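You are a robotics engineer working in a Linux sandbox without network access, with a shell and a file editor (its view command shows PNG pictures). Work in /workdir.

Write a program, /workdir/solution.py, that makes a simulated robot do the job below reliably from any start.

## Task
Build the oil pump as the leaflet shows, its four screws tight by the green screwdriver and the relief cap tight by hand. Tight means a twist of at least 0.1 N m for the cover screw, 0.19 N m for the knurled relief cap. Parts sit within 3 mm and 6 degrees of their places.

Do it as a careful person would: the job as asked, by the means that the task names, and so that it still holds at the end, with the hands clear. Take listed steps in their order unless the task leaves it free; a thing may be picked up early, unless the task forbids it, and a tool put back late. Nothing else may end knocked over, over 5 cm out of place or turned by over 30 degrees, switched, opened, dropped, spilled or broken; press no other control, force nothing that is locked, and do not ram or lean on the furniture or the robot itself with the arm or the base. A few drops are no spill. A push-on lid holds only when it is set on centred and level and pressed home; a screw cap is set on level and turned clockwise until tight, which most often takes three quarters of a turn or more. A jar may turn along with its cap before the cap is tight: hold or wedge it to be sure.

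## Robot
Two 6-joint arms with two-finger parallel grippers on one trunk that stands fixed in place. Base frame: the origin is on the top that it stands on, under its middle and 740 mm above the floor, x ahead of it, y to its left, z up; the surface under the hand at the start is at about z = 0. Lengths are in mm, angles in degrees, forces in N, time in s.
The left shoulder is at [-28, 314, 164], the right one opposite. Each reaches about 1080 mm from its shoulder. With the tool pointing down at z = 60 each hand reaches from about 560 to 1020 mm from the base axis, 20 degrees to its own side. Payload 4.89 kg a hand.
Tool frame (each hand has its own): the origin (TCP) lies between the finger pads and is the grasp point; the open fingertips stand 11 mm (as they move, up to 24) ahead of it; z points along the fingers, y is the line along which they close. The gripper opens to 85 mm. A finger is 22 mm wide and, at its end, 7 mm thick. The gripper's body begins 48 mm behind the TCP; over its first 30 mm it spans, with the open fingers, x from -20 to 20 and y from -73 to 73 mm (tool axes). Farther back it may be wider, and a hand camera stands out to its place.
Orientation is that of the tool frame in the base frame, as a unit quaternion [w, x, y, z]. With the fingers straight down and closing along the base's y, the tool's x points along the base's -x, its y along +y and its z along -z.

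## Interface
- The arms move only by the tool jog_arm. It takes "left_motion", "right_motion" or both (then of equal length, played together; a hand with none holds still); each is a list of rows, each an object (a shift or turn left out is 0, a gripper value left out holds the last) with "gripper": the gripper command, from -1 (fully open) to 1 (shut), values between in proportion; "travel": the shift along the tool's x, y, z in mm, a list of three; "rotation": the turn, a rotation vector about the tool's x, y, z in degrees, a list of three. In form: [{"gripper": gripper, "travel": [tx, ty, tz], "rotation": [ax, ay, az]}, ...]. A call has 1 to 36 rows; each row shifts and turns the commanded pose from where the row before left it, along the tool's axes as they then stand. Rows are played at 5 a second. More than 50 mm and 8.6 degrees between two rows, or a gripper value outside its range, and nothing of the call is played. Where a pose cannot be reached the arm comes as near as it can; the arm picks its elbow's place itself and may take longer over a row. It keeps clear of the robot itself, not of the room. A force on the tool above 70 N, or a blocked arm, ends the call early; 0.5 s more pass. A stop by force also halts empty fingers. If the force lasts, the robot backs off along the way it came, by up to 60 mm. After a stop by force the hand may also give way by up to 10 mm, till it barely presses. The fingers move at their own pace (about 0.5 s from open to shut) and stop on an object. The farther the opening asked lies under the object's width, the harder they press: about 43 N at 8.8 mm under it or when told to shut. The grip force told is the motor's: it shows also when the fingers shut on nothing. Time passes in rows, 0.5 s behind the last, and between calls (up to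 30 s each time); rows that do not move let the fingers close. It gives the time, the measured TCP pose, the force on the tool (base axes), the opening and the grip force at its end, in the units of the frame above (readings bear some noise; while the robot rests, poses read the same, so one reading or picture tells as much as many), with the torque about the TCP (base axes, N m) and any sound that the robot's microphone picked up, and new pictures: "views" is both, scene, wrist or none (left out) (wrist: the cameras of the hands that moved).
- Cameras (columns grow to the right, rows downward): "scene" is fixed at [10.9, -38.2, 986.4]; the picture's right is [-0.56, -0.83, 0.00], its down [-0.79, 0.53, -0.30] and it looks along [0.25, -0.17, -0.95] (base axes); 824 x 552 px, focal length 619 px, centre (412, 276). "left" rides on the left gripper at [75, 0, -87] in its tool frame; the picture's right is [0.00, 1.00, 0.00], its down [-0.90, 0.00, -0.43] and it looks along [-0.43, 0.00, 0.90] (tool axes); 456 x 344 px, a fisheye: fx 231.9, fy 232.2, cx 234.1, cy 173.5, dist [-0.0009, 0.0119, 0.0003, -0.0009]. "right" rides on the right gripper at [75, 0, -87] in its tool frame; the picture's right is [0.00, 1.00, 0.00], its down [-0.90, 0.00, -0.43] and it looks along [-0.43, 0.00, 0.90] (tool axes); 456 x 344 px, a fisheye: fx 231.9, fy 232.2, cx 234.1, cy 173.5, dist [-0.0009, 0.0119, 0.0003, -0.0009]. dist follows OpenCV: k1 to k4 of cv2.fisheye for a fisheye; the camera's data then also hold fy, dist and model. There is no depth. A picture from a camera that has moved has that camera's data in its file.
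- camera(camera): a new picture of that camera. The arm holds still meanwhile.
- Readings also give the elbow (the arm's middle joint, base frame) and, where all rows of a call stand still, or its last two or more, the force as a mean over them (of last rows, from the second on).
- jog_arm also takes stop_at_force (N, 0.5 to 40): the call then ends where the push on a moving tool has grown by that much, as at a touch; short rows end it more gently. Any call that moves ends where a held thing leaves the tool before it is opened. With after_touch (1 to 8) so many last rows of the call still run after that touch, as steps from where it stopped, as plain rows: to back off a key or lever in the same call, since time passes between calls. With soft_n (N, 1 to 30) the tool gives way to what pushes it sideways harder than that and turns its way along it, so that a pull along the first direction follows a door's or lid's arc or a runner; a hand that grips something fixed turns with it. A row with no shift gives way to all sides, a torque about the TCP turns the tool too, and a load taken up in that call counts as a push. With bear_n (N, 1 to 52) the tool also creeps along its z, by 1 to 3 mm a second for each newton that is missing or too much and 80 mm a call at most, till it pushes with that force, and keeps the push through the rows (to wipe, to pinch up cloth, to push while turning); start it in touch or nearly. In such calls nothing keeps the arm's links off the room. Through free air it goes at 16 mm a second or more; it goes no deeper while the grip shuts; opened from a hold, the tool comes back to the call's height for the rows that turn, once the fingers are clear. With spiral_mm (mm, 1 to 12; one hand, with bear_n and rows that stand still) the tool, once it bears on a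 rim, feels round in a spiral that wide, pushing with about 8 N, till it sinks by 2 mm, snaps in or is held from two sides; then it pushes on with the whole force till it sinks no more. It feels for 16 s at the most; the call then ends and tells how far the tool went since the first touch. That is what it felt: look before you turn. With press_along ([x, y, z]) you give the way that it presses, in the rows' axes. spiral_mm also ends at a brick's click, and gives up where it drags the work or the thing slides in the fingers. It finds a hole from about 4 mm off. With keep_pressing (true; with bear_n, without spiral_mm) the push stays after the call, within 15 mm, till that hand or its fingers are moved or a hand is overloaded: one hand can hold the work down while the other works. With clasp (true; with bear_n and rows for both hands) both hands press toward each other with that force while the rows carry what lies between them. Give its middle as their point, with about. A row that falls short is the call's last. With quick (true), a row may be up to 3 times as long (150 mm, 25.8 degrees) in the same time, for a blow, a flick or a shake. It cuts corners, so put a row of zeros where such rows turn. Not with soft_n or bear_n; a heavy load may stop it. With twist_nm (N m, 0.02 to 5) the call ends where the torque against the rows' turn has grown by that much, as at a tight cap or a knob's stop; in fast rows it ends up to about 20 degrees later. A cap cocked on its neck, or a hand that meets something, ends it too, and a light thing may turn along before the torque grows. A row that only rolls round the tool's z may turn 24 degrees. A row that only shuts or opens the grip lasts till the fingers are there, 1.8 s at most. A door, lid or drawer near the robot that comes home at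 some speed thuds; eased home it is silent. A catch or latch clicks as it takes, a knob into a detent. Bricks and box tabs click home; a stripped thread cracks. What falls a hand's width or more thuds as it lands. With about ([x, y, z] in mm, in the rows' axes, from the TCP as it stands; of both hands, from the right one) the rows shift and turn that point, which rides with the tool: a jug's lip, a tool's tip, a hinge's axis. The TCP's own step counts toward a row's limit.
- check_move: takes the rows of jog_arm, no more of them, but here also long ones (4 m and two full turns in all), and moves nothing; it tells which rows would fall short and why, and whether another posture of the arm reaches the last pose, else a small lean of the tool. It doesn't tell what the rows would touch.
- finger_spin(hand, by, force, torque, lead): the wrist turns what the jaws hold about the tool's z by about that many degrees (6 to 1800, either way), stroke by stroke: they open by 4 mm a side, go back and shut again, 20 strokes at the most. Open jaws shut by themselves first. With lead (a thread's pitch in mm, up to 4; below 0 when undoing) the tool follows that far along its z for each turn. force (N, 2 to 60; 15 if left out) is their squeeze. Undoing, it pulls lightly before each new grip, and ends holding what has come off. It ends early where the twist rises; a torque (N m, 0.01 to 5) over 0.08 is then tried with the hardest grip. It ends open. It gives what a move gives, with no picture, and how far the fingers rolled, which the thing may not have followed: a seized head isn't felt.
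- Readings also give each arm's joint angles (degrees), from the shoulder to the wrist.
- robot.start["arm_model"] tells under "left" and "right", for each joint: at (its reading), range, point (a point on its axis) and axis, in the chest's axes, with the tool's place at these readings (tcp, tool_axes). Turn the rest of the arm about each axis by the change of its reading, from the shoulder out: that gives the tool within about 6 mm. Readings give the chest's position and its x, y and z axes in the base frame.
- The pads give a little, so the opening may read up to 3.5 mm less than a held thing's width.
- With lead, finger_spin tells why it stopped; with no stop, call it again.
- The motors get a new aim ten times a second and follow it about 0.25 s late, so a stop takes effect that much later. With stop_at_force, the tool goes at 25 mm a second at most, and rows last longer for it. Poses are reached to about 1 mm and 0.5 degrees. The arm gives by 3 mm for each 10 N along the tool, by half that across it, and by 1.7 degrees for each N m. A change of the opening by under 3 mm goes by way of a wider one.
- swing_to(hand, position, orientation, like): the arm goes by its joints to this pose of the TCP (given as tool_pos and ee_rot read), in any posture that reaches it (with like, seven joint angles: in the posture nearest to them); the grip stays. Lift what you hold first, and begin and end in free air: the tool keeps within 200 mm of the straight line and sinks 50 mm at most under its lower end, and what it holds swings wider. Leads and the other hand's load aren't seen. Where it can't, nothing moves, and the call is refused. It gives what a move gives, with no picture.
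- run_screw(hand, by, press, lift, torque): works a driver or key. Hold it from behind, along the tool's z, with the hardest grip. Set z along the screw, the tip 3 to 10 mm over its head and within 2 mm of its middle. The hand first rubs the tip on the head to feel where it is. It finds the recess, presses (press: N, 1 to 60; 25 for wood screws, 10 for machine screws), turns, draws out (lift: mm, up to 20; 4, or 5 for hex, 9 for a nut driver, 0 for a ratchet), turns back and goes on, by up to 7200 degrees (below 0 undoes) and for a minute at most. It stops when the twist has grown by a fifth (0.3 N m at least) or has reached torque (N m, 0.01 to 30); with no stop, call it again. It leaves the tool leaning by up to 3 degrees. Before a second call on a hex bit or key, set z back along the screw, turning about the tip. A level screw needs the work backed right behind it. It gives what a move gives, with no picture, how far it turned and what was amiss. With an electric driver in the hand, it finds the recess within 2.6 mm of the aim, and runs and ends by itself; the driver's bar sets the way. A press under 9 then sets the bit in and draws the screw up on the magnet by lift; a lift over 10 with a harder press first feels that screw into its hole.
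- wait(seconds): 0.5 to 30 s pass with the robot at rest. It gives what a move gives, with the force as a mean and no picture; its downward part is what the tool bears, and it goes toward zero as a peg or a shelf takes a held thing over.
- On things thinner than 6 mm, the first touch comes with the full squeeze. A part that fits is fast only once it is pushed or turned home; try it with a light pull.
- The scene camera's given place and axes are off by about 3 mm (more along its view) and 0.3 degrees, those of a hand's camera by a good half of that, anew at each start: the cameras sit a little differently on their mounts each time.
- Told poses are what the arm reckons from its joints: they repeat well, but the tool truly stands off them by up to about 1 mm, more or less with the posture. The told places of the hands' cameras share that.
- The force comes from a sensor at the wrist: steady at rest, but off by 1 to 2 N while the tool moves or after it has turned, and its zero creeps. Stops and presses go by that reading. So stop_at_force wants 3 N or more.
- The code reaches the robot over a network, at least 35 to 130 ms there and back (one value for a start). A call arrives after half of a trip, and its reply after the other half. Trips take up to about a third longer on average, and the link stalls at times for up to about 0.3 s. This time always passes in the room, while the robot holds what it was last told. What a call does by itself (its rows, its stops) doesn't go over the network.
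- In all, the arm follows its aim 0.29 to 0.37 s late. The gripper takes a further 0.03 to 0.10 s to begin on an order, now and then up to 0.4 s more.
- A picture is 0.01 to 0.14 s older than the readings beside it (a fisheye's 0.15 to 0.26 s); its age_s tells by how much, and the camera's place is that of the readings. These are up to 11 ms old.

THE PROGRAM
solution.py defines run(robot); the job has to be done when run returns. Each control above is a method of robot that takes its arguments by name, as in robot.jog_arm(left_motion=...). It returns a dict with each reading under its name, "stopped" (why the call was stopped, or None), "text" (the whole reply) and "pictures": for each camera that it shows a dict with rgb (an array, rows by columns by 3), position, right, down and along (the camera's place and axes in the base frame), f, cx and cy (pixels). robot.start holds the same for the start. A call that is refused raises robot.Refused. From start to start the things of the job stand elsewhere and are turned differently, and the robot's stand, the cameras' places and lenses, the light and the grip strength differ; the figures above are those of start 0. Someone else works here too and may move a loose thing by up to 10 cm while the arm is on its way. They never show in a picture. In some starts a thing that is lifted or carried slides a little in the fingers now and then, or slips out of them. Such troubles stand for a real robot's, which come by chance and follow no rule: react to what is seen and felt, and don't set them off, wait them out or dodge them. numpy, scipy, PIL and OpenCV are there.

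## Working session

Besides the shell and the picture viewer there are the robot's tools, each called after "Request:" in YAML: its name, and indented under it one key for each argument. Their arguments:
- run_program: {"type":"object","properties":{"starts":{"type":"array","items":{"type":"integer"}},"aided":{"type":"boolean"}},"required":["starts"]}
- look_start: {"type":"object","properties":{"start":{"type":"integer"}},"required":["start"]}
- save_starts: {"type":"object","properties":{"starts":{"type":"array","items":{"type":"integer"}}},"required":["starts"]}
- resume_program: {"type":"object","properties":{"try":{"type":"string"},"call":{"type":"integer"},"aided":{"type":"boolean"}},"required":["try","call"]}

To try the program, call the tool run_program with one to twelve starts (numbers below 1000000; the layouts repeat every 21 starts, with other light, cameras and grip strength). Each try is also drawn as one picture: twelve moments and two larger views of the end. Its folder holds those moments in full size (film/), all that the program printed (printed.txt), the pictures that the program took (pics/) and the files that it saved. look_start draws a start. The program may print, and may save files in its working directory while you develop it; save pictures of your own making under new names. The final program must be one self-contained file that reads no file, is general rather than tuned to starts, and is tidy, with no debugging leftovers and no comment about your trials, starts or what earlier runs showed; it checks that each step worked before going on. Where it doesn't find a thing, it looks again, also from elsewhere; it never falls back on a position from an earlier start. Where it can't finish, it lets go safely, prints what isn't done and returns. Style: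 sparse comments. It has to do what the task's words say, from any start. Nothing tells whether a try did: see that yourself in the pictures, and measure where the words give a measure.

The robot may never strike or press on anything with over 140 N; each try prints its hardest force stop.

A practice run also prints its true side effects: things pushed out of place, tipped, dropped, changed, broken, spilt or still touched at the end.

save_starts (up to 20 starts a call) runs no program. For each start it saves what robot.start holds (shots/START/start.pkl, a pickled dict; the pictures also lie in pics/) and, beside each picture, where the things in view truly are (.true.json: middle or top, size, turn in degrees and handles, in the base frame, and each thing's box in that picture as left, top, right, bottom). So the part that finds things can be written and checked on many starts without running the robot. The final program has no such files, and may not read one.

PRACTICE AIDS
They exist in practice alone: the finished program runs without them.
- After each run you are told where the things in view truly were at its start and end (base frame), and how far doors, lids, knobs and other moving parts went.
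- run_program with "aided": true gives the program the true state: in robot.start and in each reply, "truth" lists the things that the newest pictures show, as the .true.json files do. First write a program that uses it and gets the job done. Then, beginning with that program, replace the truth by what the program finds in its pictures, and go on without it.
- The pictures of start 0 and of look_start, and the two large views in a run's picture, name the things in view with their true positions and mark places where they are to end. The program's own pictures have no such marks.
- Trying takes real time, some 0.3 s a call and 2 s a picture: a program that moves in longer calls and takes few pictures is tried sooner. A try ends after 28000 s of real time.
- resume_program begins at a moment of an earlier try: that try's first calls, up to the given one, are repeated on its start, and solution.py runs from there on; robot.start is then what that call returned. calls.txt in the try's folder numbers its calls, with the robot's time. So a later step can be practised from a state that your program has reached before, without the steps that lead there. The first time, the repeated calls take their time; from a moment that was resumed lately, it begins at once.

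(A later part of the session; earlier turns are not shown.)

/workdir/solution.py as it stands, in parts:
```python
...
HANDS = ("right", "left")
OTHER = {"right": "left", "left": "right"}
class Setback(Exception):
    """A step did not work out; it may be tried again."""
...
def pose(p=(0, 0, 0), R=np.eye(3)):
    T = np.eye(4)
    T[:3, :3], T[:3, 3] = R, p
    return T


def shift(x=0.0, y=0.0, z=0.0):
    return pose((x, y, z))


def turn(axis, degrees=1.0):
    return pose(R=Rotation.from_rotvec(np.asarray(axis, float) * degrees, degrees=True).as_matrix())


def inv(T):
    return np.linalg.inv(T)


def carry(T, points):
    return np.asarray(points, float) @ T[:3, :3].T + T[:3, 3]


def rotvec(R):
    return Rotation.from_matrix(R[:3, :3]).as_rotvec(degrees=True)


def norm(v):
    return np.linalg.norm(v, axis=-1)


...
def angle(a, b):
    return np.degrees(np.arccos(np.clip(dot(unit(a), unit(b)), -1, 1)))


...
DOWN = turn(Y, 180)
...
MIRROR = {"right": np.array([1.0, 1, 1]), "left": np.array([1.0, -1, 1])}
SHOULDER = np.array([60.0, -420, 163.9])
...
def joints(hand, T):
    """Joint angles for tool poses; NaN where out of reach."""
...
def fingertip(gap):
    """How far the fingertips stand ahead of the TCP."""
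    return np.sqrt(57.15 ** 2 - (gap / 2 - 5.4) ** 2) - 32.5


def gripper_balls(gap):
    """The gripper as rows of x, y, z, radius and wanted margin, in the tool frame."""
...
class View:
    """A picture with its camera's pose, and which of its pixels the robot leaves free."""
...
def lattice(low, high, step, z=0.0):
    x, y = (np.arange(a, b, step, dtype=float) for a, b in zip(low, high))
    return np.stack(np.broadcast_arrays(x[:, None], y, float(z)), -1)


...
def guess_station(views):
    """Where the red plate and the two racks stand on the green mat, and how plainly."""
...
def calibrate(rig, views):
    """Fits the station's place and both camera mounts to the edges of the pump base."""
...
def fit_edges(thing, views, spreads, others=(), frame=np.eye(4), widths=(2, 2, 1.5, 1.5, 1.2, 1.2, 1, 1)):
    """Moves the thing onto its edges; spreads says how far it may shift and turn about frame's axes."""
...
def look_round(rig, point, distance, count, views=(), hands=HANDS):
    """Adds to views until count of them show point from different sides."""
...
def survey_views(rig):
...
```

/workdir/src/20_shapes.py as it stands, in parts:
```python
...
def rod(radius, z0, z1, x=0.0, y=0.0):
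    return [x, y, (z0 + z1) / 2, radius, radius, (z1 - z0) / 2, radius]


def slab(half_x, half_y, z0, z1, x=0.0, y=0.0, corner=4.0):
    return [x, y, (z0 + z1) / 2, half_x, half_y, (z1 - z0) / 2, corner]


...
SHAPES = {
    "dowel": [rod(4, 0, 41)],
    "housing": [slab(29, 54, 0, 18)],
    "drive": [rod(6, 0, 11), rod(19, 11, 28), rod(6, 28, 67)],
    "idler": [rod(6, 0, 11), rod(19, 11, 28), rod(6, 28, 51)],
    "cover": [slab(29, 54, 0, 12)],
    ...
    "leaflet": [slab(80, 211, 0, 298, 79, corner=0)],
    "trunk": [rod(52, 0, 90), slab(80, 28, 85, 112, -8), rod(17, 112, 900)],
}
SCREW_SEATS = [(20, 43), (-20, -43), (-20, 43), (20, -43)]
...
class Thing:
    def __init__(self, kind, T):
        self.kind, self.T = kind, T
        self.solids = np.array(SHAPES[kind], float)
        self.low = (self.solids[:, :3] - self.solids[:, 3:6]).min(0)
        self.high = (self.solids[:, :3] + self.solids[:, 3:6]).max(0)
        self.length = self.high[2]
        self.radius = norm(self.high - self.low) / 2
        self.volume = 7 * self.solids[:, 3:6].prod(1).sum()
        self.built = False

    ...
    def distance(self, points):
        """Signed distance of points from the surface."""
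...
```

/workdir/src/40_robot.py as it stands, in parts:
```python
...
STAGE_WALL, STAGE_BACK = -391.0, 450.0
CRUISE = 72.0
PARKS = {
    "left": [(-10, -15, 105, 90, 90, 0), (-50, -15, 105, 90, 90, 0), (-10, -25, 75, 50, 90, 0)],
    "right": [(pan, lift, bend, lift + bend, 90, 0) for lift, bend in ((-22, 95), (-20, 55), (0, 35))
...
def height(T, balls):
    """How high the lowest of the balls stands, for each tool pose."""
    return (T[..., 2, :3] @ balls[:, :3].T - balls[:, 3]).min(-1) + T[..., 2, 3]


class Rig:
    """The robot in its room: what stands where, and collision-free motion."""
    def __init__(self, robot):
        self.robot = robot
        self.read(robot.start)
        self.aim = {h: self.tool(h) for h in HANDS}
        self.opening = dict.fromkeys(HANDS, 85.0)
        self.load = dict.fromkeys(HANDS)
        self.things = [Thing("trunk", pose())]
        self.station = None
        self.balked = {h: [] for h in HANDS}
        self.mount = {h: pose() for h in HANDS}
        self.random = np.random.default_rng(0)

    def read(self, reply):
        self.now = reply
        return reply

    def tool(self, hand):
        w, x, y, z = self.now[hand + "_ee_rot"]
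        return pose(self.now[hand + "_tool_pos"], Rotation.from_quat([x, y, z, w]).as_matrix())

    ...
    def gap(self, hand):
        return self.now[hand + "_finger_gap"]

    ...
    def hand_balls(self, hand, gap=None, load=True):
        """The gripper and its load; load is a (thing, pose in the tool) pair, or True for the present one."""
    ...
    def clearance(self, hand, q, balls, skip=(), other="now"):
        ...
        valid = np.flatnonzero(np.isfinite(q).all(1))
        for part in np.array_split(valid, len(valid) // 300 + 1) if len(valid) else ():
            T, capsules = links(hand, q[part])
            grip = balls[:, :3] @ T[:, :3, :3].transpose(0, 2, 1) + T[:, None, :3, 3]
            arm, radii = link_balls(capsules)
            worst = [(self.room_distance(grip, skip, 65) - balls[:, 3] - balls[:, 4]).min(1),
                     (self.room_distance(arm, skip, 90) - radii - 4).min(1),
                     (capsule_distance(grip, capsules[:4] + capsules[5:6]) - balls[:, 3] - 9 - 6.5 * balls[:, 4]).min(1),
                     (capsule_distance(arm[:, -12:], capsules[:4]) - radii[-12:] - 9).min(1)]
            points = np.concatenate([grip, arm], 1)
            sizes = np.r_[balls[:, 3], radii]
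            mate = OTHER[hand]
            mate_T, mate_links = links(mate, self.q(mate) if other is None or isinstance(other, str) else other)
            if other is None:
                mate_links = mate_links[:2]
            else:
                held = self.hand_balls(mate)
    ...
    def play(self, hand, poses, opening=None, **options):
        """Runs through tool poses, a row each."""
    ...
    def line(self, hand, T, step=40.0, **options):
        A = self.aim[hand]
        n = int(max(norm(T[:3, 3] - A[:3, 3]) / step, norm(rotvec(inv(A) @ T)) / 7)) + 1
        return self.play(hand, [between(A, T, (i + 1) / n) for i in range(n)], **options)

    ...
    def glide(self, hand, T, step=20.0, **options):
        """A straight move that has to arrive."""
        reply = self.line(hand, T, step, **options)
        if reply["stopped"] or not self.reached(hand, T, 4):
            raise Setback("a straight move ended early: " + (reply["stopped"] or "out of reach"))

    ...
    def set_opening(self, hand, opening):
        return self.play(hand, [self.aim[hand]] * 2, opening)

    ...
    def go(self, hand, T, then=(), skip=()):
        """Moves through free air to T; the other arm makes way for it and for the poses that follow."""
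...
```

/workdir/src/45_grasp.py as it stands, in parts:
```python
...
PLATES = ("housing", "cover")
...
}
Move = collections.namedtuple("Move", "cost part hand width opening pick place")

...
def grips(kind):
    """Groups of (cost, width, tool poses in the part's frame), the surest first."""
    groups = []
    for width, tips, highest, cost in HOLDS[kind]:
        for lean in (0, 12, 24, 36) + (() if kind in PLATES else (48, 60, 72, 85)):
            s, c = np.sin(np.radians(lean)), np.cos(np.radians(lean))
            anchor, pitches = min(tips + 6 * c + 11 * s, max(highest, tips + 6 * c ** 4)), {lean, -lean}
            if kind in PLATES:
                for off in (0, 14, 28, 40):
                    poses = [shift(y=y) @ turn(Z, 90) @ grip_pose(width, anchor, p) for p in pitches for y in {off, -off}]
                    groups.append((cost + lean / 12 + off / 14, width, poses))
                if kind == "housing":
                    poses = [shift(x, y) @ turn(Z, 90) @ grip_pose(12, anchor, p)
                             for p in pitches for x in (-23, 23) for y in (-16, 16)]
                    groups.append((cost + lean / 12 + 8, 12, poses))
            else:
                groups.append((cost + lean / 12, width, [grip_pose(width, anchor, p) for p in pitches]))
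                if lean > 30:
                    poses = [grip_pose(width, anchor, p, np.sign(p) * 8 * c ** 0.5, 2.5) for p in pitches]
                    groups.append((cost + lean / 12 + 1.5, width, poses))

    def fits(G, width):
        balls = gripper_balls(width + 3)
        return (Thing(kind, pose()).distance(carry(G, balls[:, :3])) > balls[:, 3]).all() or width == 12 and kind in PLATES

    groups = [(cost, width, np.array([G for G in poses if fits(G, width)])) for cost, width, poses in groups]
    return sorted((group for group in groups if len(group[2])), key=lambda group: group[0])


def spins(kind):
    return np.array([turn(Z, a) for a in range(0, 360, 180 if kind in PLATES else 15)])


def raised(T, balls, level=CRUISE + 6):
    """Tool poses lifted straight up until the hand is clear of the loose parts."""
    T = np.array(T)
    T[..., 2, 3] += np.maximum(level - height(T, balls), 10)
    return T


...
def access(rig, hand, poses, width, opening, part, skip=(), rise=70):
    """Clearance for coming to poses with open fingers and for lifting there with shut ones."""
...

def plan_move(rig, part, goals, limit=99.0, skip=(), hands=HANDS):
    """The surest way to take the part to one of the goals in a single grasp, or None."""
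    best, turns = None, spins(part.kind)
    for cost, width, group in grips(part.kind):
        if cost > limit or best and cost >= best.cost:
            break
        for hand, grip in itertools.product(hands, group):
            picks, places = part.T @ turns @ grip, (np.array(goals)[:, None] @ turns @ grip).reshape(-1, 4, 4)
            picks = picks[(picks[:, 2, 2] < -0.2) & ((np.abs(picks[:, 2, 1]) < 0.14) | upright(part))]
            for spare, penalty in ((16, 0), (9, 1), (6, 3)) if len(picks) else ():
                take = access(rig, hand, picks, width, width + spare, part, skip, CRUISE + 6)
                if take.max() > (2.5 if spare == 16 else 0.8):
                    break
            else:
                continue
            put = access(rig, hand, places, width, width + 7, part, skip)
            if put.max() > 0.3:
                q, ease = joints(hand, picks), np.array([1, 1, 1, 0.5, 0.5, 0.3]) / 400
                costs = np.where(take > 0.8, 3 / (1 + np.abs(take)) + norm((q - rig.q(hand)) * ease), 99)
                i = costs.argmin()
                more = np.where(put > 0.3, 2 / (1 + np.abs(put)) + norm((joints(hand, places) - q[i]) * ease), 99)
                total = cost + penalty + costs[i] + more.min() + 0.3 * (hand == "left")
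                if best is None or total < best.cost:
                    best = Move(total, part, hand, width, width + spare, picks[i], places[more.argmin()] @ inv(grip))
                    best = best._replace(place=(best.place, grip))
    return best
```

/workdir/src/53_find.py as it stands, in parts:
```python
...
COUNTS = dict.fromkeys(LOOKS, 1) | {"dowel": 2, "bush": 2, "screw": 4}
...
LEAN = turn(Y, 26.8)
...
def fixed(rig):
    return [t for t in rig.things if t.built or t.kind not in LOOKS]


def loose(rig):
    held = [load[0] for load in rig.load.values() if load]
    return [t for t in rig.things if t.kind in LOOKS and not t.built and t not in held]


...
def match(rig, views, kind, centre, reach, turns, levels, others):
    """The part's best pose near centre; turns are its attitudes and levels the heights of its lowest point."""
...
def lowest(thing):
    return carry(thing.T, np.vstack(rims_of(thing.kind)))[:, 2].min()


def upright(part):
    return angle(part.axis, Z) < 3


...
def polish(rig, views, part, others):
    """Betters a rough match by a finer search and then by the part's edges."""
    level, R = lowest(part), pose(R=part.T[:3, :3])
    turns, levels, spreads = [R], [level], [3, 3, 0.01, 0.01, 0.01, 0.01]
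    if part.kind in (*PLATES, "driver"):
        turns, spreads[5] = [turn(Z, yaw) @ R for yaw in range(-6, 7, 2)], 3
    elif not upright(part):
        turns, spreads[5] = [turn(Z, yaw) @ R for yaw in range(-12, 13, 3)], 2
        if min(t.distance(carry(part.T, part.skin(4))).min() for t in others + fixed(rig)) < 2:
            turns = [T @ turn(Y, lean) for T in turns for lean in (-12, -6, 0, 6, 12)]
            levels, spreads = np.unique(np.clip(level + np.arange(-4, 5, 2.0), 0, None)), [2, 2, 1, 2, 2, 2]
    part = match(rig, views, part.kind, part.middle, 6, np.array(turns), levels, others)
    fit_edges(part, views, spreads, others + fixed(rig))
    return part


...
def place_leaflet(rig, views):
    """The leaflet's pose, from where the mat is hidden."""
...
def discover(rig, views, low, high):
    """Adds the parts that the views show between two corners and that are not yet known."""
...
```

```bash
cd /workdir && python3 - <<'E'
import re
def sub(f,a,b,n=1):
    s=open(f).read(); assert a in s,(f,a); open(f,'w').write(s.replace(a,b,n))
sub('src/20_shapes.py','''slab(80, 28, 85, 112, -8), rod(17, 112, 900)],''','''slab(80, 28, 85, 112, -8)],
    "pole": [rod(17, 0, 850)],''')
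sub('src/20_shapes.py','''    def __init__(self, kind, T):
        self.kind, self.T = kind, T
        self.solids = np.array(SHAPES[kind], float)''','''    def __init__(self, kind, T, solids=None):
        self.kind, self.T = kind, T
        self.solids = np.array(solids or SHAPES[kind], float)''')
sub('src/40_robot.py','''        self.things = [Thing("trunk", pose())]''','''        self.things = [Thing("trunk", pose()), POLE]''')
sub('src/40_robot.py','''CRUISE = 72.0
''','''CRUISE = 72.0
POLE = Thing("pole", shift(-5, 8, 110) @ turn(Y, -13.7))
''')
sub('src/40_robot.py','''radii[-12:] - 9).min(1)]''','''radii[-12:] - 9).min(1),
                     POLE.distance(capsules[5][0]) - 100]''')
s=open('src/45_grasp.py').read()
s=s.replace('''Move = collections.namedtuple("Move", "cost part hand width opening pick place")''','''REVERSIBLE = ("dowel", "piston", "spring", *PLATES)
Move = collections.namedtuple("Move", "cost part hand width opening grip hold goal")''')
s=s.replace("if lean > 30:","if lean > 20:")
s=s[:s.index('def plan_move')]+'''def plan_move(rig, part, goals, limit=99.0, skip=(), hands=HANDS):
    """The surest single grasp that takes the part to one of goals, given as (cost, pose), or None."""
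    best, turns = None, spins(part.kind)
    holds = np.vstack([turns, shift(z=part.length) @ DOWN @ turns]) if part.kind in REVERSIBLE else turns
    targets = np.vstack([T @ turns for _, T in goals])
    tolls = np.repeat([toll for toll, _ in goals], len(turns))
    ease = np.array([1, 1, 1, 0.5, 0.5, 0.3]) / 400
    for cost, width, group in grips(part.kind):
        if cost > limit or best and cost >= best.cost:
            break
        for hand, grip in itertools.product(hands, group):
            picks = part.T @ holds @ grip
            usable = np.flatnonzero((picks[:, 2, 2] < -0.2) & ((np.abs(picks[:, 2, 1]) < 0.14) | upright(part)))
            for spare, penalty in ((16, 0), (9, 1), (6, 3)) if len(usable) else ():
                take = access(rig, hand, picks[usable], width, width + spare, part, skip, CRUISE + 6)
                if take.max() > (2.5 if spare == 16 else 0.8):
                    break
            else:
                continue
            put = access(rig, hand, targets @ grip, width, width + 7, part, skip)
            if put.max() > 0.3:
                q = joints(hand, picks[usable])
                first = np.where(take > 0.8, 3 / (1 + np.abs(take)) + norm((q - rig.q(hand)) * ease), 99)
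                way = norm((joints(hand, targets @ grip) - q[first.argmin()]) * ease)
                second = np.where(put > 0.3, 2 / (1 + np.abs(put)) + way + tolls, 99)
                total = cost + penalty + first.min() + second.min() + 0.3 * (hand == "left")
                if best is None or total < best.cost:
                    hold = holds[usable[first.argmin()]]
                    best = Move(total, part, hand, width, width + spare, grip, hold, targets[second.argmin()])
    return best
'''
open('src/45_grasp.py','w').write(s)
E
cat > src/60_handle.py <<'E'


# ---------------------------------------------------------------- keeping track of the parts

MAT_CORNERS = np.array([(-290.0, -385), (290, 345)])


def survey(rig):
    """Looks over the whole mat and finds the loose parts afresh."""
    views = survey_views(rig)
    leaflet = next(t for t in rig.things if t.kind == "leaflet")
    leaflet.T = place_leaflet(rig, views)
    for view in views:
        view.backdrop = None
    stale = loose(rig)
    rig.things = [t for t in rig.things if t not in stale]
    discover(rig, views, *(MAT_CORNERS + rig.station[:2, 3]))


def search(rig, point, reach):
    """Finds afresh whatever lies within reach of point."""
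    centre, views = np.r_[point[:2], 20], []
    offsets = [(0, 0, 0)] if reach < 70 else [(x, y, 0) for x, y in ((1, 1), (1, -1), (-1, -1), (-1, 1))]
    for spot in centre + 0.5 * reach * np.array(offsets):
        views = look_round(rig, spot, 180 + 0.5 * reach, 3, views)
    stale = [t for t in loose(rig) if np.abs(t.middle - centre)[:2].max() < reach]
    rig.things = [t for t in rig.things if t not in stale]
    low, high = MAT_CORNERS + rig.station[:2, 3]
    discover(rig, views, np.maximum(centre[:2] - reach - 5, low), np.minimum(centre[:2] + reach + 5, high))


def known(rig, kind):
    """The loose parts of a kind; if none is known, they are looked for."""
    for reach in (130, 0, 0):
        parts = [t for t in loose(rig) if t.kind == kind]
        if parts:
            return parts
        if reach and kind in rig.last_seen:
            search(rig, rig.last_seen.pop(kind), reach)
        else:
            survey(rig)
    return [t for t in loose(rig) if t.kind == kind]


def still_there(rig, view, part):
    """Whether the view shows the part where it was; if so, its place is bettered."""
    others = [t for t in loose(rig) if t is not part]
    seen = match(rig, [view], part.kind, part.middle, 2.5, pose(R=part.T[:3, :3])[None], [lowest(part)], others)
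    if seen.quality < 0.3 * part.quality - 0.1:
        return False
    yaw = 0.01 if upright(part) and part.kind not in PLATES else 1
    fit_edges(part, [view], [0.7, 0.7, 0.01, 0.01, 0.01, yaw], others + fixed(rig))
    return True


# ---------------------------------------------------------------- taking and putting

def withdraw(rig, hand, back=35):
    """Takes an empty hand out along its fingers, and a full one straight up."""
    balls, T = rig.hand_balls(hand), rig.aim[hand]
    if height(T, balls) < 100:
        out = T if rig.load[hand] else T @ shift(z=-back)
        rig.line(hand, out, 12)
        rig.glide(hand, raised(out, balls), 15)


def sink(rig, hand, T, step, force=6):
    """A guarded move to T that makes up for how far the tool stands beside its aim."""
    off = (rig.aim[hand] - rig.tool(hand))[:3, 3] * [1, 1, 0]
    return rig.line(hand, pose(off) @ T, step, stop_at_force=force)["stopped"]


def holding(rig, hand):
    return rig.gap(hand) > 3.0


def grasp(rig, hand, part, grip, width):
    """Shuts the fingers on the part, which they bring into their middle plane."""
    rig.set_opening(hand, 0)
    if not width - 4.5 < rig.gap(hand) < width + 3:
        raise Setback(f"the fingers did not shut on the {part.kind}")
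    off = inv(rig.tool(hand)) @ part.T @ grip
    rig.load[hand] = part, shift(off[0, 3], 0, off[2, 3]) @ turn(Y, rotvec(off)[1]) @ inv(grip)


def take(rig, move):
    hand, part = move.hand, move.part
    rig.last_seen[part.kind] = part.middle
    pick = part.T @ move.hold @ move.grip
    rig.go(hand, raised(pick @ shift(z=-35), gripper_balls(move.opening)), [pick @ shift(z=-35), pick], [part])
    rig.set_opening(hand, move.opening)
    if not still_there(rig, snap(rig, hand), part) and rig.now["time"] > part.found + 30:
        search(rig, part.middle, 45)
        raise Setback(f"the {part.kind} is not where it was")
    part.T = part.T @ move.hold
    pick = part.T @ move.grip
    try:
        if sink(rig, hand, pick @ shift(z=-35), 10, 8) or sink(rig, hand, pick, 4, 8):
            raise Setback(f"the fingers met something beside the {part.kind}")
        grasp(rig, hand, part, move.grip, move.width)
    except Setback:
        rig.set_opening(hand, move.opening)
        withdraw(rig, hand)
        search(rig, part.middle, 45)
        raise
    withdraw(rig, hand)


def release(rig, hand, width):
    part, held = rig.load[hand]
    rig.line(hand, rig.tool(hand), 2)
    part.T = rig.tool(hand) @ held
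    rig.load[hand] = None
    rig.set_opening(hand, width + 7)
    withdraw(rig, hand)


def fingers(rig, hand):
    tip, y = fingertip(rig.gap(hand)), rig.gap(hand) / 2
    return Thing("fingers", rig.tool(hand), [slab(11, 4, tip - 40, tip, 0, side * (y + 4), 0) for side in (-1, 1)]
                 + [slab(20, 70, -90, tip - 40 - 22), *(slab(14, 14, -60, tip - 38, 0, s * (y + 17)) for s in (-1, 1))])


def unmasked(view):
    view = copy.copy(view)
    view.free = np.ones(view.shape, bool)
    return view


def hover(rig, hand, goal):
    """Carries the load to above goal; gives a picture from there."""
    T = goal @ inv(rig.load[hand][1])
    rig.go(hand, raised(T, rig.hand_balls(hand), 100), [T], [t for t in rig.things if t.built or t.kind == "base"])
    view = snap(rig, hand)
    if not holding(rig, hand):
        raise Setback("the part has slipped out")
    part, held = rig.load[hand]
    part.T = rig.tool(hand) @ held
    slide = fit_edges(part, [unmasked(view)], [0.7, 0.2, 0.3, 0.1, 0.2, 0.1], [fingers(rig, hand)], rig.tool(hand))
    rig.load[hand] = part, inv(rig.tool(hand)) @ part.T
    return view


def set_down(rig, move):
    hand = move.hand
    hover(rig, hand, move.goal)
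    T = move.goal @ inv(rig.load[hand][1])
    if not sink(rig, hand, shift(z=10) @ T, 5):
        sink(rig, hand, shift(z=-4) @ T, 1.0, 4)
    release(rig, hand, move.width)
    move.part.T[2, 3] -= lowest(move.part)


def free_spots(rig, part):
    """Places on the mat with room round them, the nearest and roomiest first."""
    spots = carry(rig.station, lattice((-190, -300), (150, 260), 20, 12).reshape(-1, 3))
    room = np.min([t.distance(spots) for t in rig.things if t is not part], 0) - part.high[:2].max()
    feet = np.min([norm((spots - SHOULDER * m)[:, :2]) for m in MIRROR.values()], 0)
    cost = norm(spots - part.middle) / 250 + 25 / np.clip(room, 1, 80) + 100 * ((room < 25) | (feet < 150))
    return [(cost[i], pose(spots[i] * [1, 1, 0])) for i in np.argsort(cost) if cost[i] < 50]


def plan_staging(rig, part, goals):
    """A move that stands the part on a free spot from which it can be taken to goals."""
    spots, tried = [], []
    for cost, T in free_spots(rig, part):
        if len(spots) < 5 and len(tried) < 14 and all(norm(T[:3, 3] - p) > 50 for p in tried):
            tried.append(T[:3, 3])
            was, part.T = part.T, T
            onward = plan_move(rig, part, goals, 2.1)
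            part.T = was
            if onward:
                spots.append((cost + onward.cost, T))
    return plan_move(rig, part, spots) if spots else None


def tidy_up(rig):
    """After a setback: empties the hands, and looks for whatever has fallen."""
    for hand in HANDS:
        if rig.load[hand] and not holding(rig, hand):
            part, rig.load[hand] = rig.load[hand][0], None
            rig.things.remove(part)
            rig.last_seen[part.kind] = rig.tool(hand)[:3, 3]
        withdraw(rig, hand)
        if rig.load[hand]:
            part, held = rig.load[hand]
            targets = np.vstack([T @ spins(part.kind) for _, T in free_spots(rig, part)[:40]])
            width = rig.gap(hand)
            good = np.flatnonzero(access(rig, hand, targets @ inv(held), width, width + 7, part) > 0.3)
            if not len(good):
                raise Setback(f"no room to put the {part.kind} down")
            set_down(rig, Move(0, part, hand, width, width, inv(held), pose(), targets[good[0]]))
E
cat > src/65_fit.py <<'E'


# ---------------------------------------------------------------- fitting parts

# Where a part belongs; the height of its foot when it may first touch; at which heights it may be let go.
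Seat = collections.namedtuple("Seat", "kind x y z entry releases")
PUMP = ([Seat("dowel", 0, y, 16.5, 28, [16.5]) for y in (45, -45)]
        + [Seat("housing", 0, 0, 28, 57.5, [28]), Seat("drive", 0, 16, 17.5, 35, [17.5]),
           Seat("idler", 0, -16, 17.5, 35, [17.5]), Seat("cover", 0, 0, 46, 84.5, [46]),
           Seat("bush", 0, 16, 47, 84.5, [47]), Seat("bush", 0, -16, 47, 68.5, [47])]
        + [Seat("screw", x, y, 27.3, 58, [28, 33]) for x, y in SCREW_SEATS])
VALVE = [Seat("piston", 0, -92, 22, 52, [43, 47.5]), Seat("spring", 0, -92, 44, 52, [44, 47.5]),
         Seat("cap", 0, -92, 44.5, 55, [44.5])]
TWISTS = {"idler": 18, "drive": 10, "housing": 1.2, "cover": 1.2}


def sight_station(rig, view):
    """The station's pose as this view shows it."""
    built = [t for t in rig.things if t.built]
    mark = Thing("base", rig.station)
    fit_edges(mark, [view], [1, 1, 0.01, 0.01, 0.01, 0.01], built)
    return mark.T


def bear(rig, hand, force, twist=0.0, rows=5, **options):
    """Presses the load down, turning it to and fro about its axis by twist."""
    T, axis = rig.aim[hand], pose((rig.tool(hand) @ rig.load[hand][1])[:3, 3])
    swings = np.sin(np.linspace(0, 2 * np.pi, 21)[1:]) * twist if twist else np.zeros(rows)
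    return rig.play(hand, [axis @ turn(Z, a) @ inv(axis) @ T for a in swings],
                    bear_n=force, press_along=(-T[2, :3]).tolist(), **options)


def push_home(rig, hand, seat, goal):
    """Lowers the load into its seat, feeling for the way in wherever it catches."""
    T = goal @ inv(rig.load[hand][1])

    def short():
        return rig.tool(hand)[2, 3] - T[2, 3]

    above = seat.entry - (goal[2, 3] - rig.station[2, 3])
    caught = sink(rig, hand, shift(z=above + 9) @ T, 5) or sink(rig, hand, shift(z=above + 3) @ T, 1.5)
    remedies = []
    for _ in range(14):
        if not caught:
            sink(rig, hand, shift(z=-2.0 * (goal[2, 3] < seat.z + 1.5)) @ T, 1.2)
        if short() < 1.5:
            return True
        before = short()
        remedies = remedies or [{}, {"twist": TWISTS.get(seat.kind, 5)}, {"spiral_mm": 4}, {"spiral_mm": 6}, None]
        remedy = remedies.pop(0)
        if remedy is None:
            return False
        bear(rig, hand, 11, **remedy)
        caught = short() > before - 1.5
        if not caught:
            remedies, T = [], pose([*rig.tool(hand)[:2, 3], T[2, 3]], rig.tool(hand)[:3, :3])
    return False


def install(rig, seat):
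    """Finds a part for the seat and builds it in."""
    goals = [(1.5 * i, rig.station @ shift(seat.x, seat.y, z)) for i, z in enumerate(seat.releases)]
    parts = known(rig, seat.kind)
    if not parts:
        raise Setback(f"no {seat.kind} is to be seen")
    moves = [m for m in (plan_move(rig, part, goals, 5.1) for part in parts) if m]
    if not moves:
        moves = [m for m in (plan_staging(rig, part, goals) for part in parts) if m]
        if not moves:
            raise Setback(f"the {seat.kind} cannot be reached")
        move = min(moves, key=lambda m: m.cost)
        take(rig, move)
        set_down(rig, move)
        return False
    move = min(moves, key=lambda m: m.cost)
    hand, part = move.hand, move.part
    take(rig, move)
    view = hover(rig, hand, move.goal)
    goal = sight_station(rig, view) @ inv(rig.station) @ move.goal
    if not push_home(rig, hand, seat, goal):
        raise Setback(f"the {seat.kind} does not go in")
    if goal[2, 3] < seat.z + 0.3 and seat.kind not in ("spring", "cap"):
        bear(rig, hand, 16, rows=7)
    release(rig, hand, move.width)
    part.T, part.built = rig.station @ shift(seat.x, seat.y, seat.z), True
    snap(rig, hand)
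    return True


def persist(rig, job, *args):
    """Repeats a job until it tells that it is done."""
    for _ in range(9):
        try:
            if job(rig, *args):
                return
        except Setback as trouble:
            print("trying again:", trouble)
            tidy_up(rig)
    raise Setback("too many tries")


def find_station(rig):
    pictures = rig.robot.start["pictures"]
    rig.station, plain = guess_station([View(rig, pictures[name], name if name in HANDS else None) for name in pictures])
    rig.things += [Thing(kind, rig.station) for kind in ("base", "gear rack", "pin rack", "neighbour")]
    rig.things += [Thing("leaflet", rig.station @ shift(*at) @ LEAN) for at in ((185, -25), (227.5, 525))]
    rough = rig.station
    calibrate(rig, [view for hand in HANDS for view in look_round(rig, carry(rough, [0, 0, 28]), 200, 4, hands=[hand])])
    for thing in rig.things[2:]:
        thing.T = rig.station @ inv(rough) @ thing.T
E
python3 - <<'E'
def sub(f,a,b,n=1):
    s=open(f).read(); assert a in s,(f,a); open(f,'w').write(s.replace(a,b,n))
sub('/workdir/src/40_robot.py','''        self.station = None
''','''        self.station = None
        self.last_seen = {}
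''')
sub('/workdir/src/53_find.py','''    fit_edges(part, views, spreads, others + fixed(rig))
    return part''','''    fit_edges(part, views, spreads, others + fixed(rig))
    part.found = rig.now["time"]
    return part''')
E
cat > dev/log.py <<'E'


import pickle,time,sys,traceback,zlib
np.set_printoptions(precision=1,suppress=True,linewidth=220)
NAMES={'dowel pin':'dowel','gear housing':'housing','long-shafted drive gear':'drive','black idler gear':'idler','pump cover':'cover','bronze bush':'bush','relief piston':'piston','relief spring':'spring','cover screw':'screw','knurled relief cap':'cap','green cross screwdriver':'driver'}
LOG=[];T00=time.time()
def state(rig):
    return dict(now={k:v for k,v in rig.now.items() if k not in('pictures','truth')},station=rig.station,mount=dict(rig.mount),opening=dict(rig.opening),aim=dict(rig.aim),
      things=[(t.kind,t.T.copy(),t.built,getattr(t,'quality',0)) for t in rig.things],
      load={h:l and (rig.things.index(l[0]) if l[0] in rig.things else -1,l[1].copy()) for h,l in rig.load.items()})
def snap(rig,hand):
    rig.read(rig.robot.wait(seconds=0.5)); o=rig.robot.camera(camera=hand); p=o['pictures'][hand]; rig.truth=o.get('truth')
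    tag=sys._getframe(1).f_code.co_name
    if tag=='look': tag='/'.join(f.name for f in traceback.extract_stack()[-6:-3] if not f.name.startswith(('<','w')))
    with open('log.pkl','ab') as f: pickle.dump(dict(pic=p,hand=hand,truth=rig.truth,tag=tag,**state(rig)),f)
    LOG.append(tag)
    return View(rig,p,hand)
def true_of(rig,kind,near):
    c=[t for t in (getattr(rig,'truth',None) or []) if NAMES.get(t['name'])==kind]
    if not c: return 'unseen'
    t=min(c,key=lambda t:norm(t['centre']-near)); return 'true-belief %s tilt %s'%(t['centre']-near,t['tilt'])
def note(rig,*a): print('[%d p%d c%d]'%(rig.now['time'],len(LOG),NC[0]),*a,flush=True)
NC=[0]
def traced(name,after=None,before=None):
    f=globals()[name]
    def w(*a,**k):
        if before: before(*a,**k)
        r=f(*a,**k)
        if after: after(r,*a,**k)
        return r
    globals()[name]=w
def count_calls(robot):
    for n in('jog_arm','camera','wait','run_screw','finger_spin','swing_to','check_move'):
        def mk(f):
            def g(*a,**k): NC[0]+=1; return f(*a,**k)
            return g
        try: setattr(robot,n,mk(getattr(robot,n)))
        except Exception as e: print(e)
def extra(rig): return [l for l in rig.now['text'].split('\n') if not l.startswith(('left','right','chest','time','stops so'))]
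def rel(rig,p): return carry(inv(rig.station),p)
def load_at(rig,h): return rel(rig,(rig.tool(h)@rig.load[h][1])[:3,3]) if rig.load[h] else ''
traced('take',before=lambda rig,m:note(rig,'TAKE',m.part.kind,rel(rig,m.part.middle),'tilt %d'%angle(m.part.axis,Z),m.hand,'cost %.1f w%d/%d pitch %d'%(m.cost,m.width,m.opening,angle(m.grip[:3,2],-Z)),'to',rel(rig,m.goal[:3,3])))
traced('still_there',lambda r,rig,v,p:note(rig,'  there',r,true_of(rig,p.kind,p.middle)))
traced('grasp',lambda r,rig,h,p,g,w:note(rig,'  gap',rig.gap(h),'off',(rig.load[h][1]@g)[:3,3]))
traced('hover',lambda r,rig,h,g:note(rig,'  hover gap',rig.gap(h),true_of(rig,rig.load[h][0].kind,rig.load[h][0].middle),'held',rig.load[h][1][:3,3]))
traced('sight_station',lambda r,rig,v:note(rig,'  station',(inv(rig.station)@r)[:3,3]))
traced('sink',lambda r,rig,h,T,*a,**k:(r or rig.load[h] and a[0]<1.3) and note(rig,'  sink',load_at(rig,h),extra(rig)))
traced('bear',lambda r,rig,h,*a,**k:note(rig,'  bear',a,k,load_at(rig,h),extra(rig)))
traced('install',lambda r,rig,s:r and note(rig,'DONE',s.kind,true_of(rig,s.kind,carry(rig.station,[s.x,s.y,s.z+Thing(s.kind,pose()).length/2]))))
traced('search',lambda r,rig,p,reach:note(rig,'searched',rel(rig,p),reach,[(t.kind,rel(rig,t.middle),int(angle(t.axis,Z)),round(float(t.quality),2)) for t in loose(rig) if t.found==rig.now['time']]))
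traced('survey',lambda r,rig:note(rig,'survey',rig.station[:3,3],collections.Counter(t.kind for t in loose(rig))-collections.Counter(COUNTS),'missing',collections.Counter(COUNTS)-collections.Counter(t.kind for t in rig.things),'real %d'%(time.time()-T00)))
_follow=Rig.follow
def _f(self,h,path):
    ok=_follow(self,h,path)
    if not ok: note(self,'BALKED',h,extra(self),self.q(h),np.round(path[-1]),self.q(OTHER[h]))
    return ok
Rig.follow=_f
E
cat > exps/p1.py <<'E'
def run(robot):
    count_calls(robot)
    rig=Rig(robot)
    try:
        find_station(rig); survey(rig)
        for seat in PUMP+VALVE: persist(rig,install,seat)
    except Exception: traceback.print_exc(file=sys.stdout)
    note(rig,'END real %d'%(time.time()-T00))
E
cat > mk.sh <<'E'
#!/bin/bash
# experiment build: library + dev logging + given body
cd /workdir; cat src/[1-7]*.py dev/log.py $1 > solution.py; python3 -c "import ast;ast.parse(open('solution.py').read())"
E
./mk.sh exps/p1.py; python3 -m pyflakes solution.py 2>&1 | head
```

```text
python3.13: No module named pyflakes
```

```bash
cd /workdir && python3 - <<'E'
def sub(f,a,b,n=1):
    s=open(f).read(); assert a in s,(f,a); open(f,'w').write(s.replace(a,b,n))
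sub('/workdir/src/60_handle.py','''    rig.go(hand, raised(pick @ shift(z=-35)''','''    rig.set_opening(hand, min(rig.opening[hand], move.opening))
    rig.go(hand, raised(pick @ shift(z=-35)''')
E
./mk.sh exps/p1.py
```

```text
(no output)
```

Request:
run_program:
  starts: [3,8]
  aided: true

```text
start 3: the program ran to its end; ended at 961 s after 507 calls; force stops 0; side effects: none; picture: runs/026_start3/film.png
truly, at the start (base frame, mm): dowel pin middle [260.0, -360.0, 25.0], turned -90.0 degrees; dowel pin middle [260.0, -398.0, 25.0], turned -90.0 degrees; gear housing middle [433.0, 22.0, 9.0], turned -137.0 degrees; long-shafted drive gear middle [99.0, -61.0, 34.0], turned -126.0 degrees; black idler gear middle [383.0, -271.0, 26.0], turned -22.0 degrees; pump cover middle [454.0, -153.0, 6.0], turned -69.0 degrees; bronze bush middle [133.0, -254.0, 10.0], turned 94.0 degrees; bronze bush middle [129.0, -198.0, 10.0], turned 12.0 degrees; relief piston middle [341.0, -535.0, 11.0], turned 71.0 degrees; relief spring middle [197.0, -265.0, 13.0], turned 131.0 degrees; cover screw middle [192.0, -221.0, 20.0], turned 130.0 degrees; cover screw middle [388.0, -345.0, 20.0], turned 123.0 degrees; cover screw middle [369.0, -409.0, 20.0], turned -107.0 degrees; cover screw middle [382.0, -472.0, 20.0], turned 179.0 degrees; knurled relief cap middle [450.0, -260.0, 19.0], turned -111.0 degrees; oil pump leaflet middle [619.0, -174.0, 133.0], turned -91.0 degrees
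truly, at the end (base frame, mm): dowel pin middle [300.0, -142.0, 37.0], turned -79.0 degrees; dowel pin middle [300.0, -232.0, 37.0], turned -79.0 degrees; gear housing middle [300.0, -187.0, 37.0], turned -90.0 degrees; long-shafted drive gear middle [300.0, -171.0, 51.0], turned -169.0 degrees; black idler gear middle [300.0, -203.0, 43.0], turned 10.0 degrees; pump cover middle [300.0, -187.0, 52.0], turned -90.0 degrees; bronze bush middle [300.0, -203.0, 57.0], turned 97.0 degrees; bronze bush middle [300.0, -171.0, 57.0], turned 26.0 degrees; relief spring middle [300.0, -279.0, 57.0], turned 130.0 degrees; cover screw middle [320.0, -144.0, 47.0], turned 114.0 degrees; cover screw middle [280.0, -230.0, 47.0], turned 154.0 degrees; cover screw middle [280.0, -144.0, 47.0], turned -17.0 degrees; cover screw middle [320.0, -230.0, 47.0], turned -129.0 degrees; knurled relief cap middle [300.0, -279.0, 63.0], turned -111.0 degrees; green cross screwdriver middle [455.0, -439.0, 15.0], turned -76.0 degrees; cartridge filter leaflet middle [624.0, 338.0, 133.0], turned -90.0 degrees
 -283.8   20.4] tilt 0 right cost 3.2 w11/27 pitch 11 to [ 20. -43.  33.]
[797 p69 c413]   there True true-belief [-0.7 -0.8  0. ] tilt 0
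[802 p69 c416]   gap 10.9 off [ 0.3  0.  -0.2]
[809 p70 c421]   hover gap 10.9 true-belief [ 0.7 -0.8  0.1] tilt 2 held [-7.3  0.  55.7]
[809 p70 c421]   station [0.2 0.5 0. ]
[818 p70 c424]   sink [ 20.9 -42.1  33.9] []
[824 p71 c430] DONE screw true-belief [-0.7  0.5  0.1] tilt 0
[824 p71 c430] TAKE piston [  40.7 -346.9   11.4] tilt 0 right cost 4.5 w14/30 pitch 24 to [  0. -92.  43.]
[838 p72 c435]   there True true-belief [-0.2 -0.9  0. ] tilt 0
[844 p72 c438]   gap 14.0 off [-0.2  0.  -0.2]
[850 p73 c443]   hover gap 14.0 true-belief [ 0.1 -0.7  0.1] tilt 1 held [13.8 -0.  37.5]
[850 p73 c443]   station [-0.  0.  0.]
[857 p73 c446]   sink [ -0.7 -91.6  50.6] ["stopped in row 7 (right hand): the force on the tool changed by as much as was asked; the commanded pose now lies on the row's line, as far along as the tool got"]
[858 p73 c447]   bear (11,) {} [ -0.9 -91.8  42.8] []
[860 p73 c448]   sink [ -0.7 -91.8  45.1] []
[861 p73 c449]   bear (11,) {} [ -0.6 -91.5  39.1] []
[864 p73 c450]   sink [ -0.8 -91.7  41.6] []
[869 p74 c456] DONE piston true-belief [-0.6  0.5  0.4] tilt 0
[869 p74 c456] TAKE spring [-103.   -77.4   13.4] tilt 0 left cost 1.1 w13/29 pitch 0 to [ -0. -92.  44.]
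[885 p75 c464]   there True true-belief [-0.7 -0.1 -0. ] tilt 0
[891 p75 c467]   gap 12.5 off [0.2 0.  0.1]
[910 p76 c475]   hover gap 12.5 true-belief [-0.2  0.9 -0.6] tilt 0 held [-0.   0.  38.7]
[910 p76 c475]   station [ 0.1  0.  -0. ]
[917 p76 c478]   sink [ -0.1 -91.8  44.5] ["stopped in row 11 (left hand): the force on the tool changed by as much as was asked; the commanded pose now lies on the row's line, as far along as the tool got"]
[923 p77 c484] DONE spring true-belief [-0.6  0.5  0.4] tilt 0
[923 p77 c484] TAKE cap [150.3 -73.1  19.4] tilt 0 right cost 0.6 w32/48 pitch 0 to [ -0.  -92.   44.5]
[935 p78 c490]   there True true-belief [-1.   0.4  0. ] tilt 0
[941 p78 c493]   gap 31.6 off [ 0.5  0.  -0.3]
[947 p79 c498]   hover gap 31.6 true-belief [-0.5 -0.   0.3] tilt 0 held [ 0.9  0.  39.5]
[947 p79 c498]   station [ 0.7 -0.1 -0. ]
[954 p79 c501]   sink [  0.3 -91.9  44.9] ["stopped in row 13 (right hand): the force on the tool changed by as much as was asked; the commanded pose now lies on the row's line, as far along as the tool got"]
[960 p80 c507] DONE cap true-belief [-0.6  0.5 -0.1] tilt 0
[960 p80 c507] END real 1469

start 8: the program ran to its end; ended at 693 s after 358 calls; force stops 0; side effects: none; picture: runs/026_start8/film.png
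truly, at the start (base frame, mm): dowel pin middle [260.0, -760.0, 25.0], turned -90.0 degrees; dowel pin middle [260.0, -798.0, 25.0], turned -90.0 degrees; gear housing middle [409.0, -406.0, 9.0], turned 177.0 degrees; long-shafted drive gear middle [524.0, -313.0, 34.0], turned -26.0 degrees; black idler gear middle [354.0, -661.0, 26.0], turned 152.0 degrees; pump cover middle [413.0, -544.0, 6.0], turned -100.0 degrees; bronze bush middle [446.0, -277.0, 10.0], turned -31.0 degrees; bronze bush middle [134.0, -633.0, 10.0], turned 148.0 degrees; relief piston middle [169.0, -824.0, 11.0], turned -102.0 degrees; relief spring middle [235.0, -608.0, 13.0], turned -122.0 degrees; cover screw middle [368.0, -732.0, 20.0], turned -47.0 degrees; cover screw middle [403.0, -787.0, 20.0], turned -46.0 degrees; cover screw middle [210.0, -772.0, 20.0], turned -78.0 degrees; knurled relief cap middle [456.0, -636.0, 19.0], turned 7.0 degrees; filter bowl middle [315.0, -62.0, 78.0], turned -90.0 degrees; new filter element middle [337.0, -198.0, 47.0], turned -90.0 degrees
truly, at the end (base frame, mm): gear housing middle [301.0, -588.0, 37.0], turned 90.0 degrees; long-shafted drive gear middle [300.0, -572.0, 51.0], turned -152.0 degrees; black idler gear middle [300.0, -604.0, 43.0], turned 100.0 degrees; pump cover middle [300.0, -588.0, 52.0], turned -90.0 degrees; bronze bush middle [300.0, -572.0, 57.0], turned -91.0 degrees; bronze bush middle [138.0, -617.0, 11.0], turned 142.0 degrees; relief piston middle [169.0, -824.0, 11.0], turned -102.0 degrees; relief spring middle [235.0, -608.0, 13.0], turned -122.0 degrees; cover screw middle [368.0, -732.0, 20.0], turned -47.0 degrees; cover screw middle [403.0, -787.0, 20.0], turned -46.0 degrees; cover screw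 middle [210.0, -772.0, 20.0], turned -78.0 degrees; cover screw middle [359.0, -938.0, 20.0], turned 34.0 degrees; knurled relief cap middle [456.0, -636.0, 19.0], turned 7.0 degrees; clear rocker cover middle [450.0, 317.0, 43.0], turned -90.0 degrees; pushrod middle [326.0, 330.0, 39.0], turned -90.0 degrees; pushrod middle [326.0, 290.0, 39.0], turned -90.0 degrees
tch 0 to [ 0. 16. 47.]
[564 p60 c304]   there True true-belief [ 0.4 -0.8  0. ] tilt 0
[570 p60 c307]   gap 25.9 off [ 0.2  0.  -0. ]
[577 p61 c312]   hover gap 25.9 true-belief [ 0.2 -0.9  0. ] tilt 0 held [-0.3 -0.1 37.6]
[577 p61 c312]   station [-0.4 -0.3 -0. ]
[588 p61 c315]   sink [-0.3 14.9 46.6] ['head pan, tilt: [-42.3, 59.6]', "stopped in row 36 (right hand): the force on the tool changed by as much as was asked; the commanded pose now lies on the row's line, as far along as the tool got"]
[593 p62 c321] DONE bush true-belief [ 0.1 -1.1 -0.3] tilt 0
[593 p62 c321] TAKE bush [-165.9  -45.5    9.7] tilt 0 right cost 4.3 w25/41 pitch 23 to [  0. -16.  47.]
[602 p63 c327]   there True true-belief [-0.3 -0.8  0. ] tilt 0
[608 p63 c330]   gap 25.9 off [ 0.4  0.  -0.4]
trying again: a straight move ended early: stopped in row 6 (right hand): the held thing left the tool; the commanded pose is now the measured one
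[640 p68 c350] searched [-164.3  -47.   104.1] 130 [('bush', array([-161.8,  -28.9,   11.2]), 72, 0.81), ('spring', array([-64.4, -20.7,  12.7]), 0, 0.66)]
[640 p68 c350] TAKE bush [-161.8  -28.9   11.2] tilt 72 left cost 10.7 w25/34 pitch 36 to [110.   40.   -0.3]
trying again: no free way
[652 p68 c351] TAKE bush [-161.8  -28.9   11.2] tilt 72 left cost 10.7 w25/34 pitch 36 to [110.   40.   -0.3]
trying again: no free way
[658 p68 c352] TAKE bush [-161.8  -28.9   11.2] tilt 72 left cost 10.7 w25/34 pitch 36 to [110.   40.   -0.3]
trying again: no free way
[663 p68 c353] TAKE bush [-161.8  -28.9   11.2] tilt 72 left cost 10.7 w25/34 pitch 36 to [110.   40.   -0.3]
trying again: no free way
[669 p68 c354] TAKE bush [-161.8  -28.9   11.2] tilt 72 left cost 10.7 w25/34 pitch 36 to [110.   40.   -0.3]
trying again: no free way
[674 p68 c355] TAKE bush [-161.8  -28.9   11.2] tilt 72 left cost 10.7 w25/34 pitch 36 to [110.   40.   -0.3]
trying again: no free way
[680 p68 c356] TAKE bush [-161.8  -28.9   11.2] tilt 72 left cost 10.7 w25/34 pitch 36 to [110.   40.   -0.3]
trying again: no free way
[687 p68 c357] TAKE bush [-161.8  -28.9   11.2] tilt 72 left cost 10.7 w25/34 pitch 36 to [110.   40.   -0.3]
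trying again: no free way
Traceback (most recent call last):
  File "solution.py", line 1638, in run
    for seat in PUMP+VALVE: persist(rig,install,seat)
                            ~~~~~~~^^^^^^^^^^^^^^^^^^
  File "solution.py", line 1564, in persist
    raise Setback("too many tries")
<run_path>.Setback: too many tries
[692 p68 c358] END real 889
```

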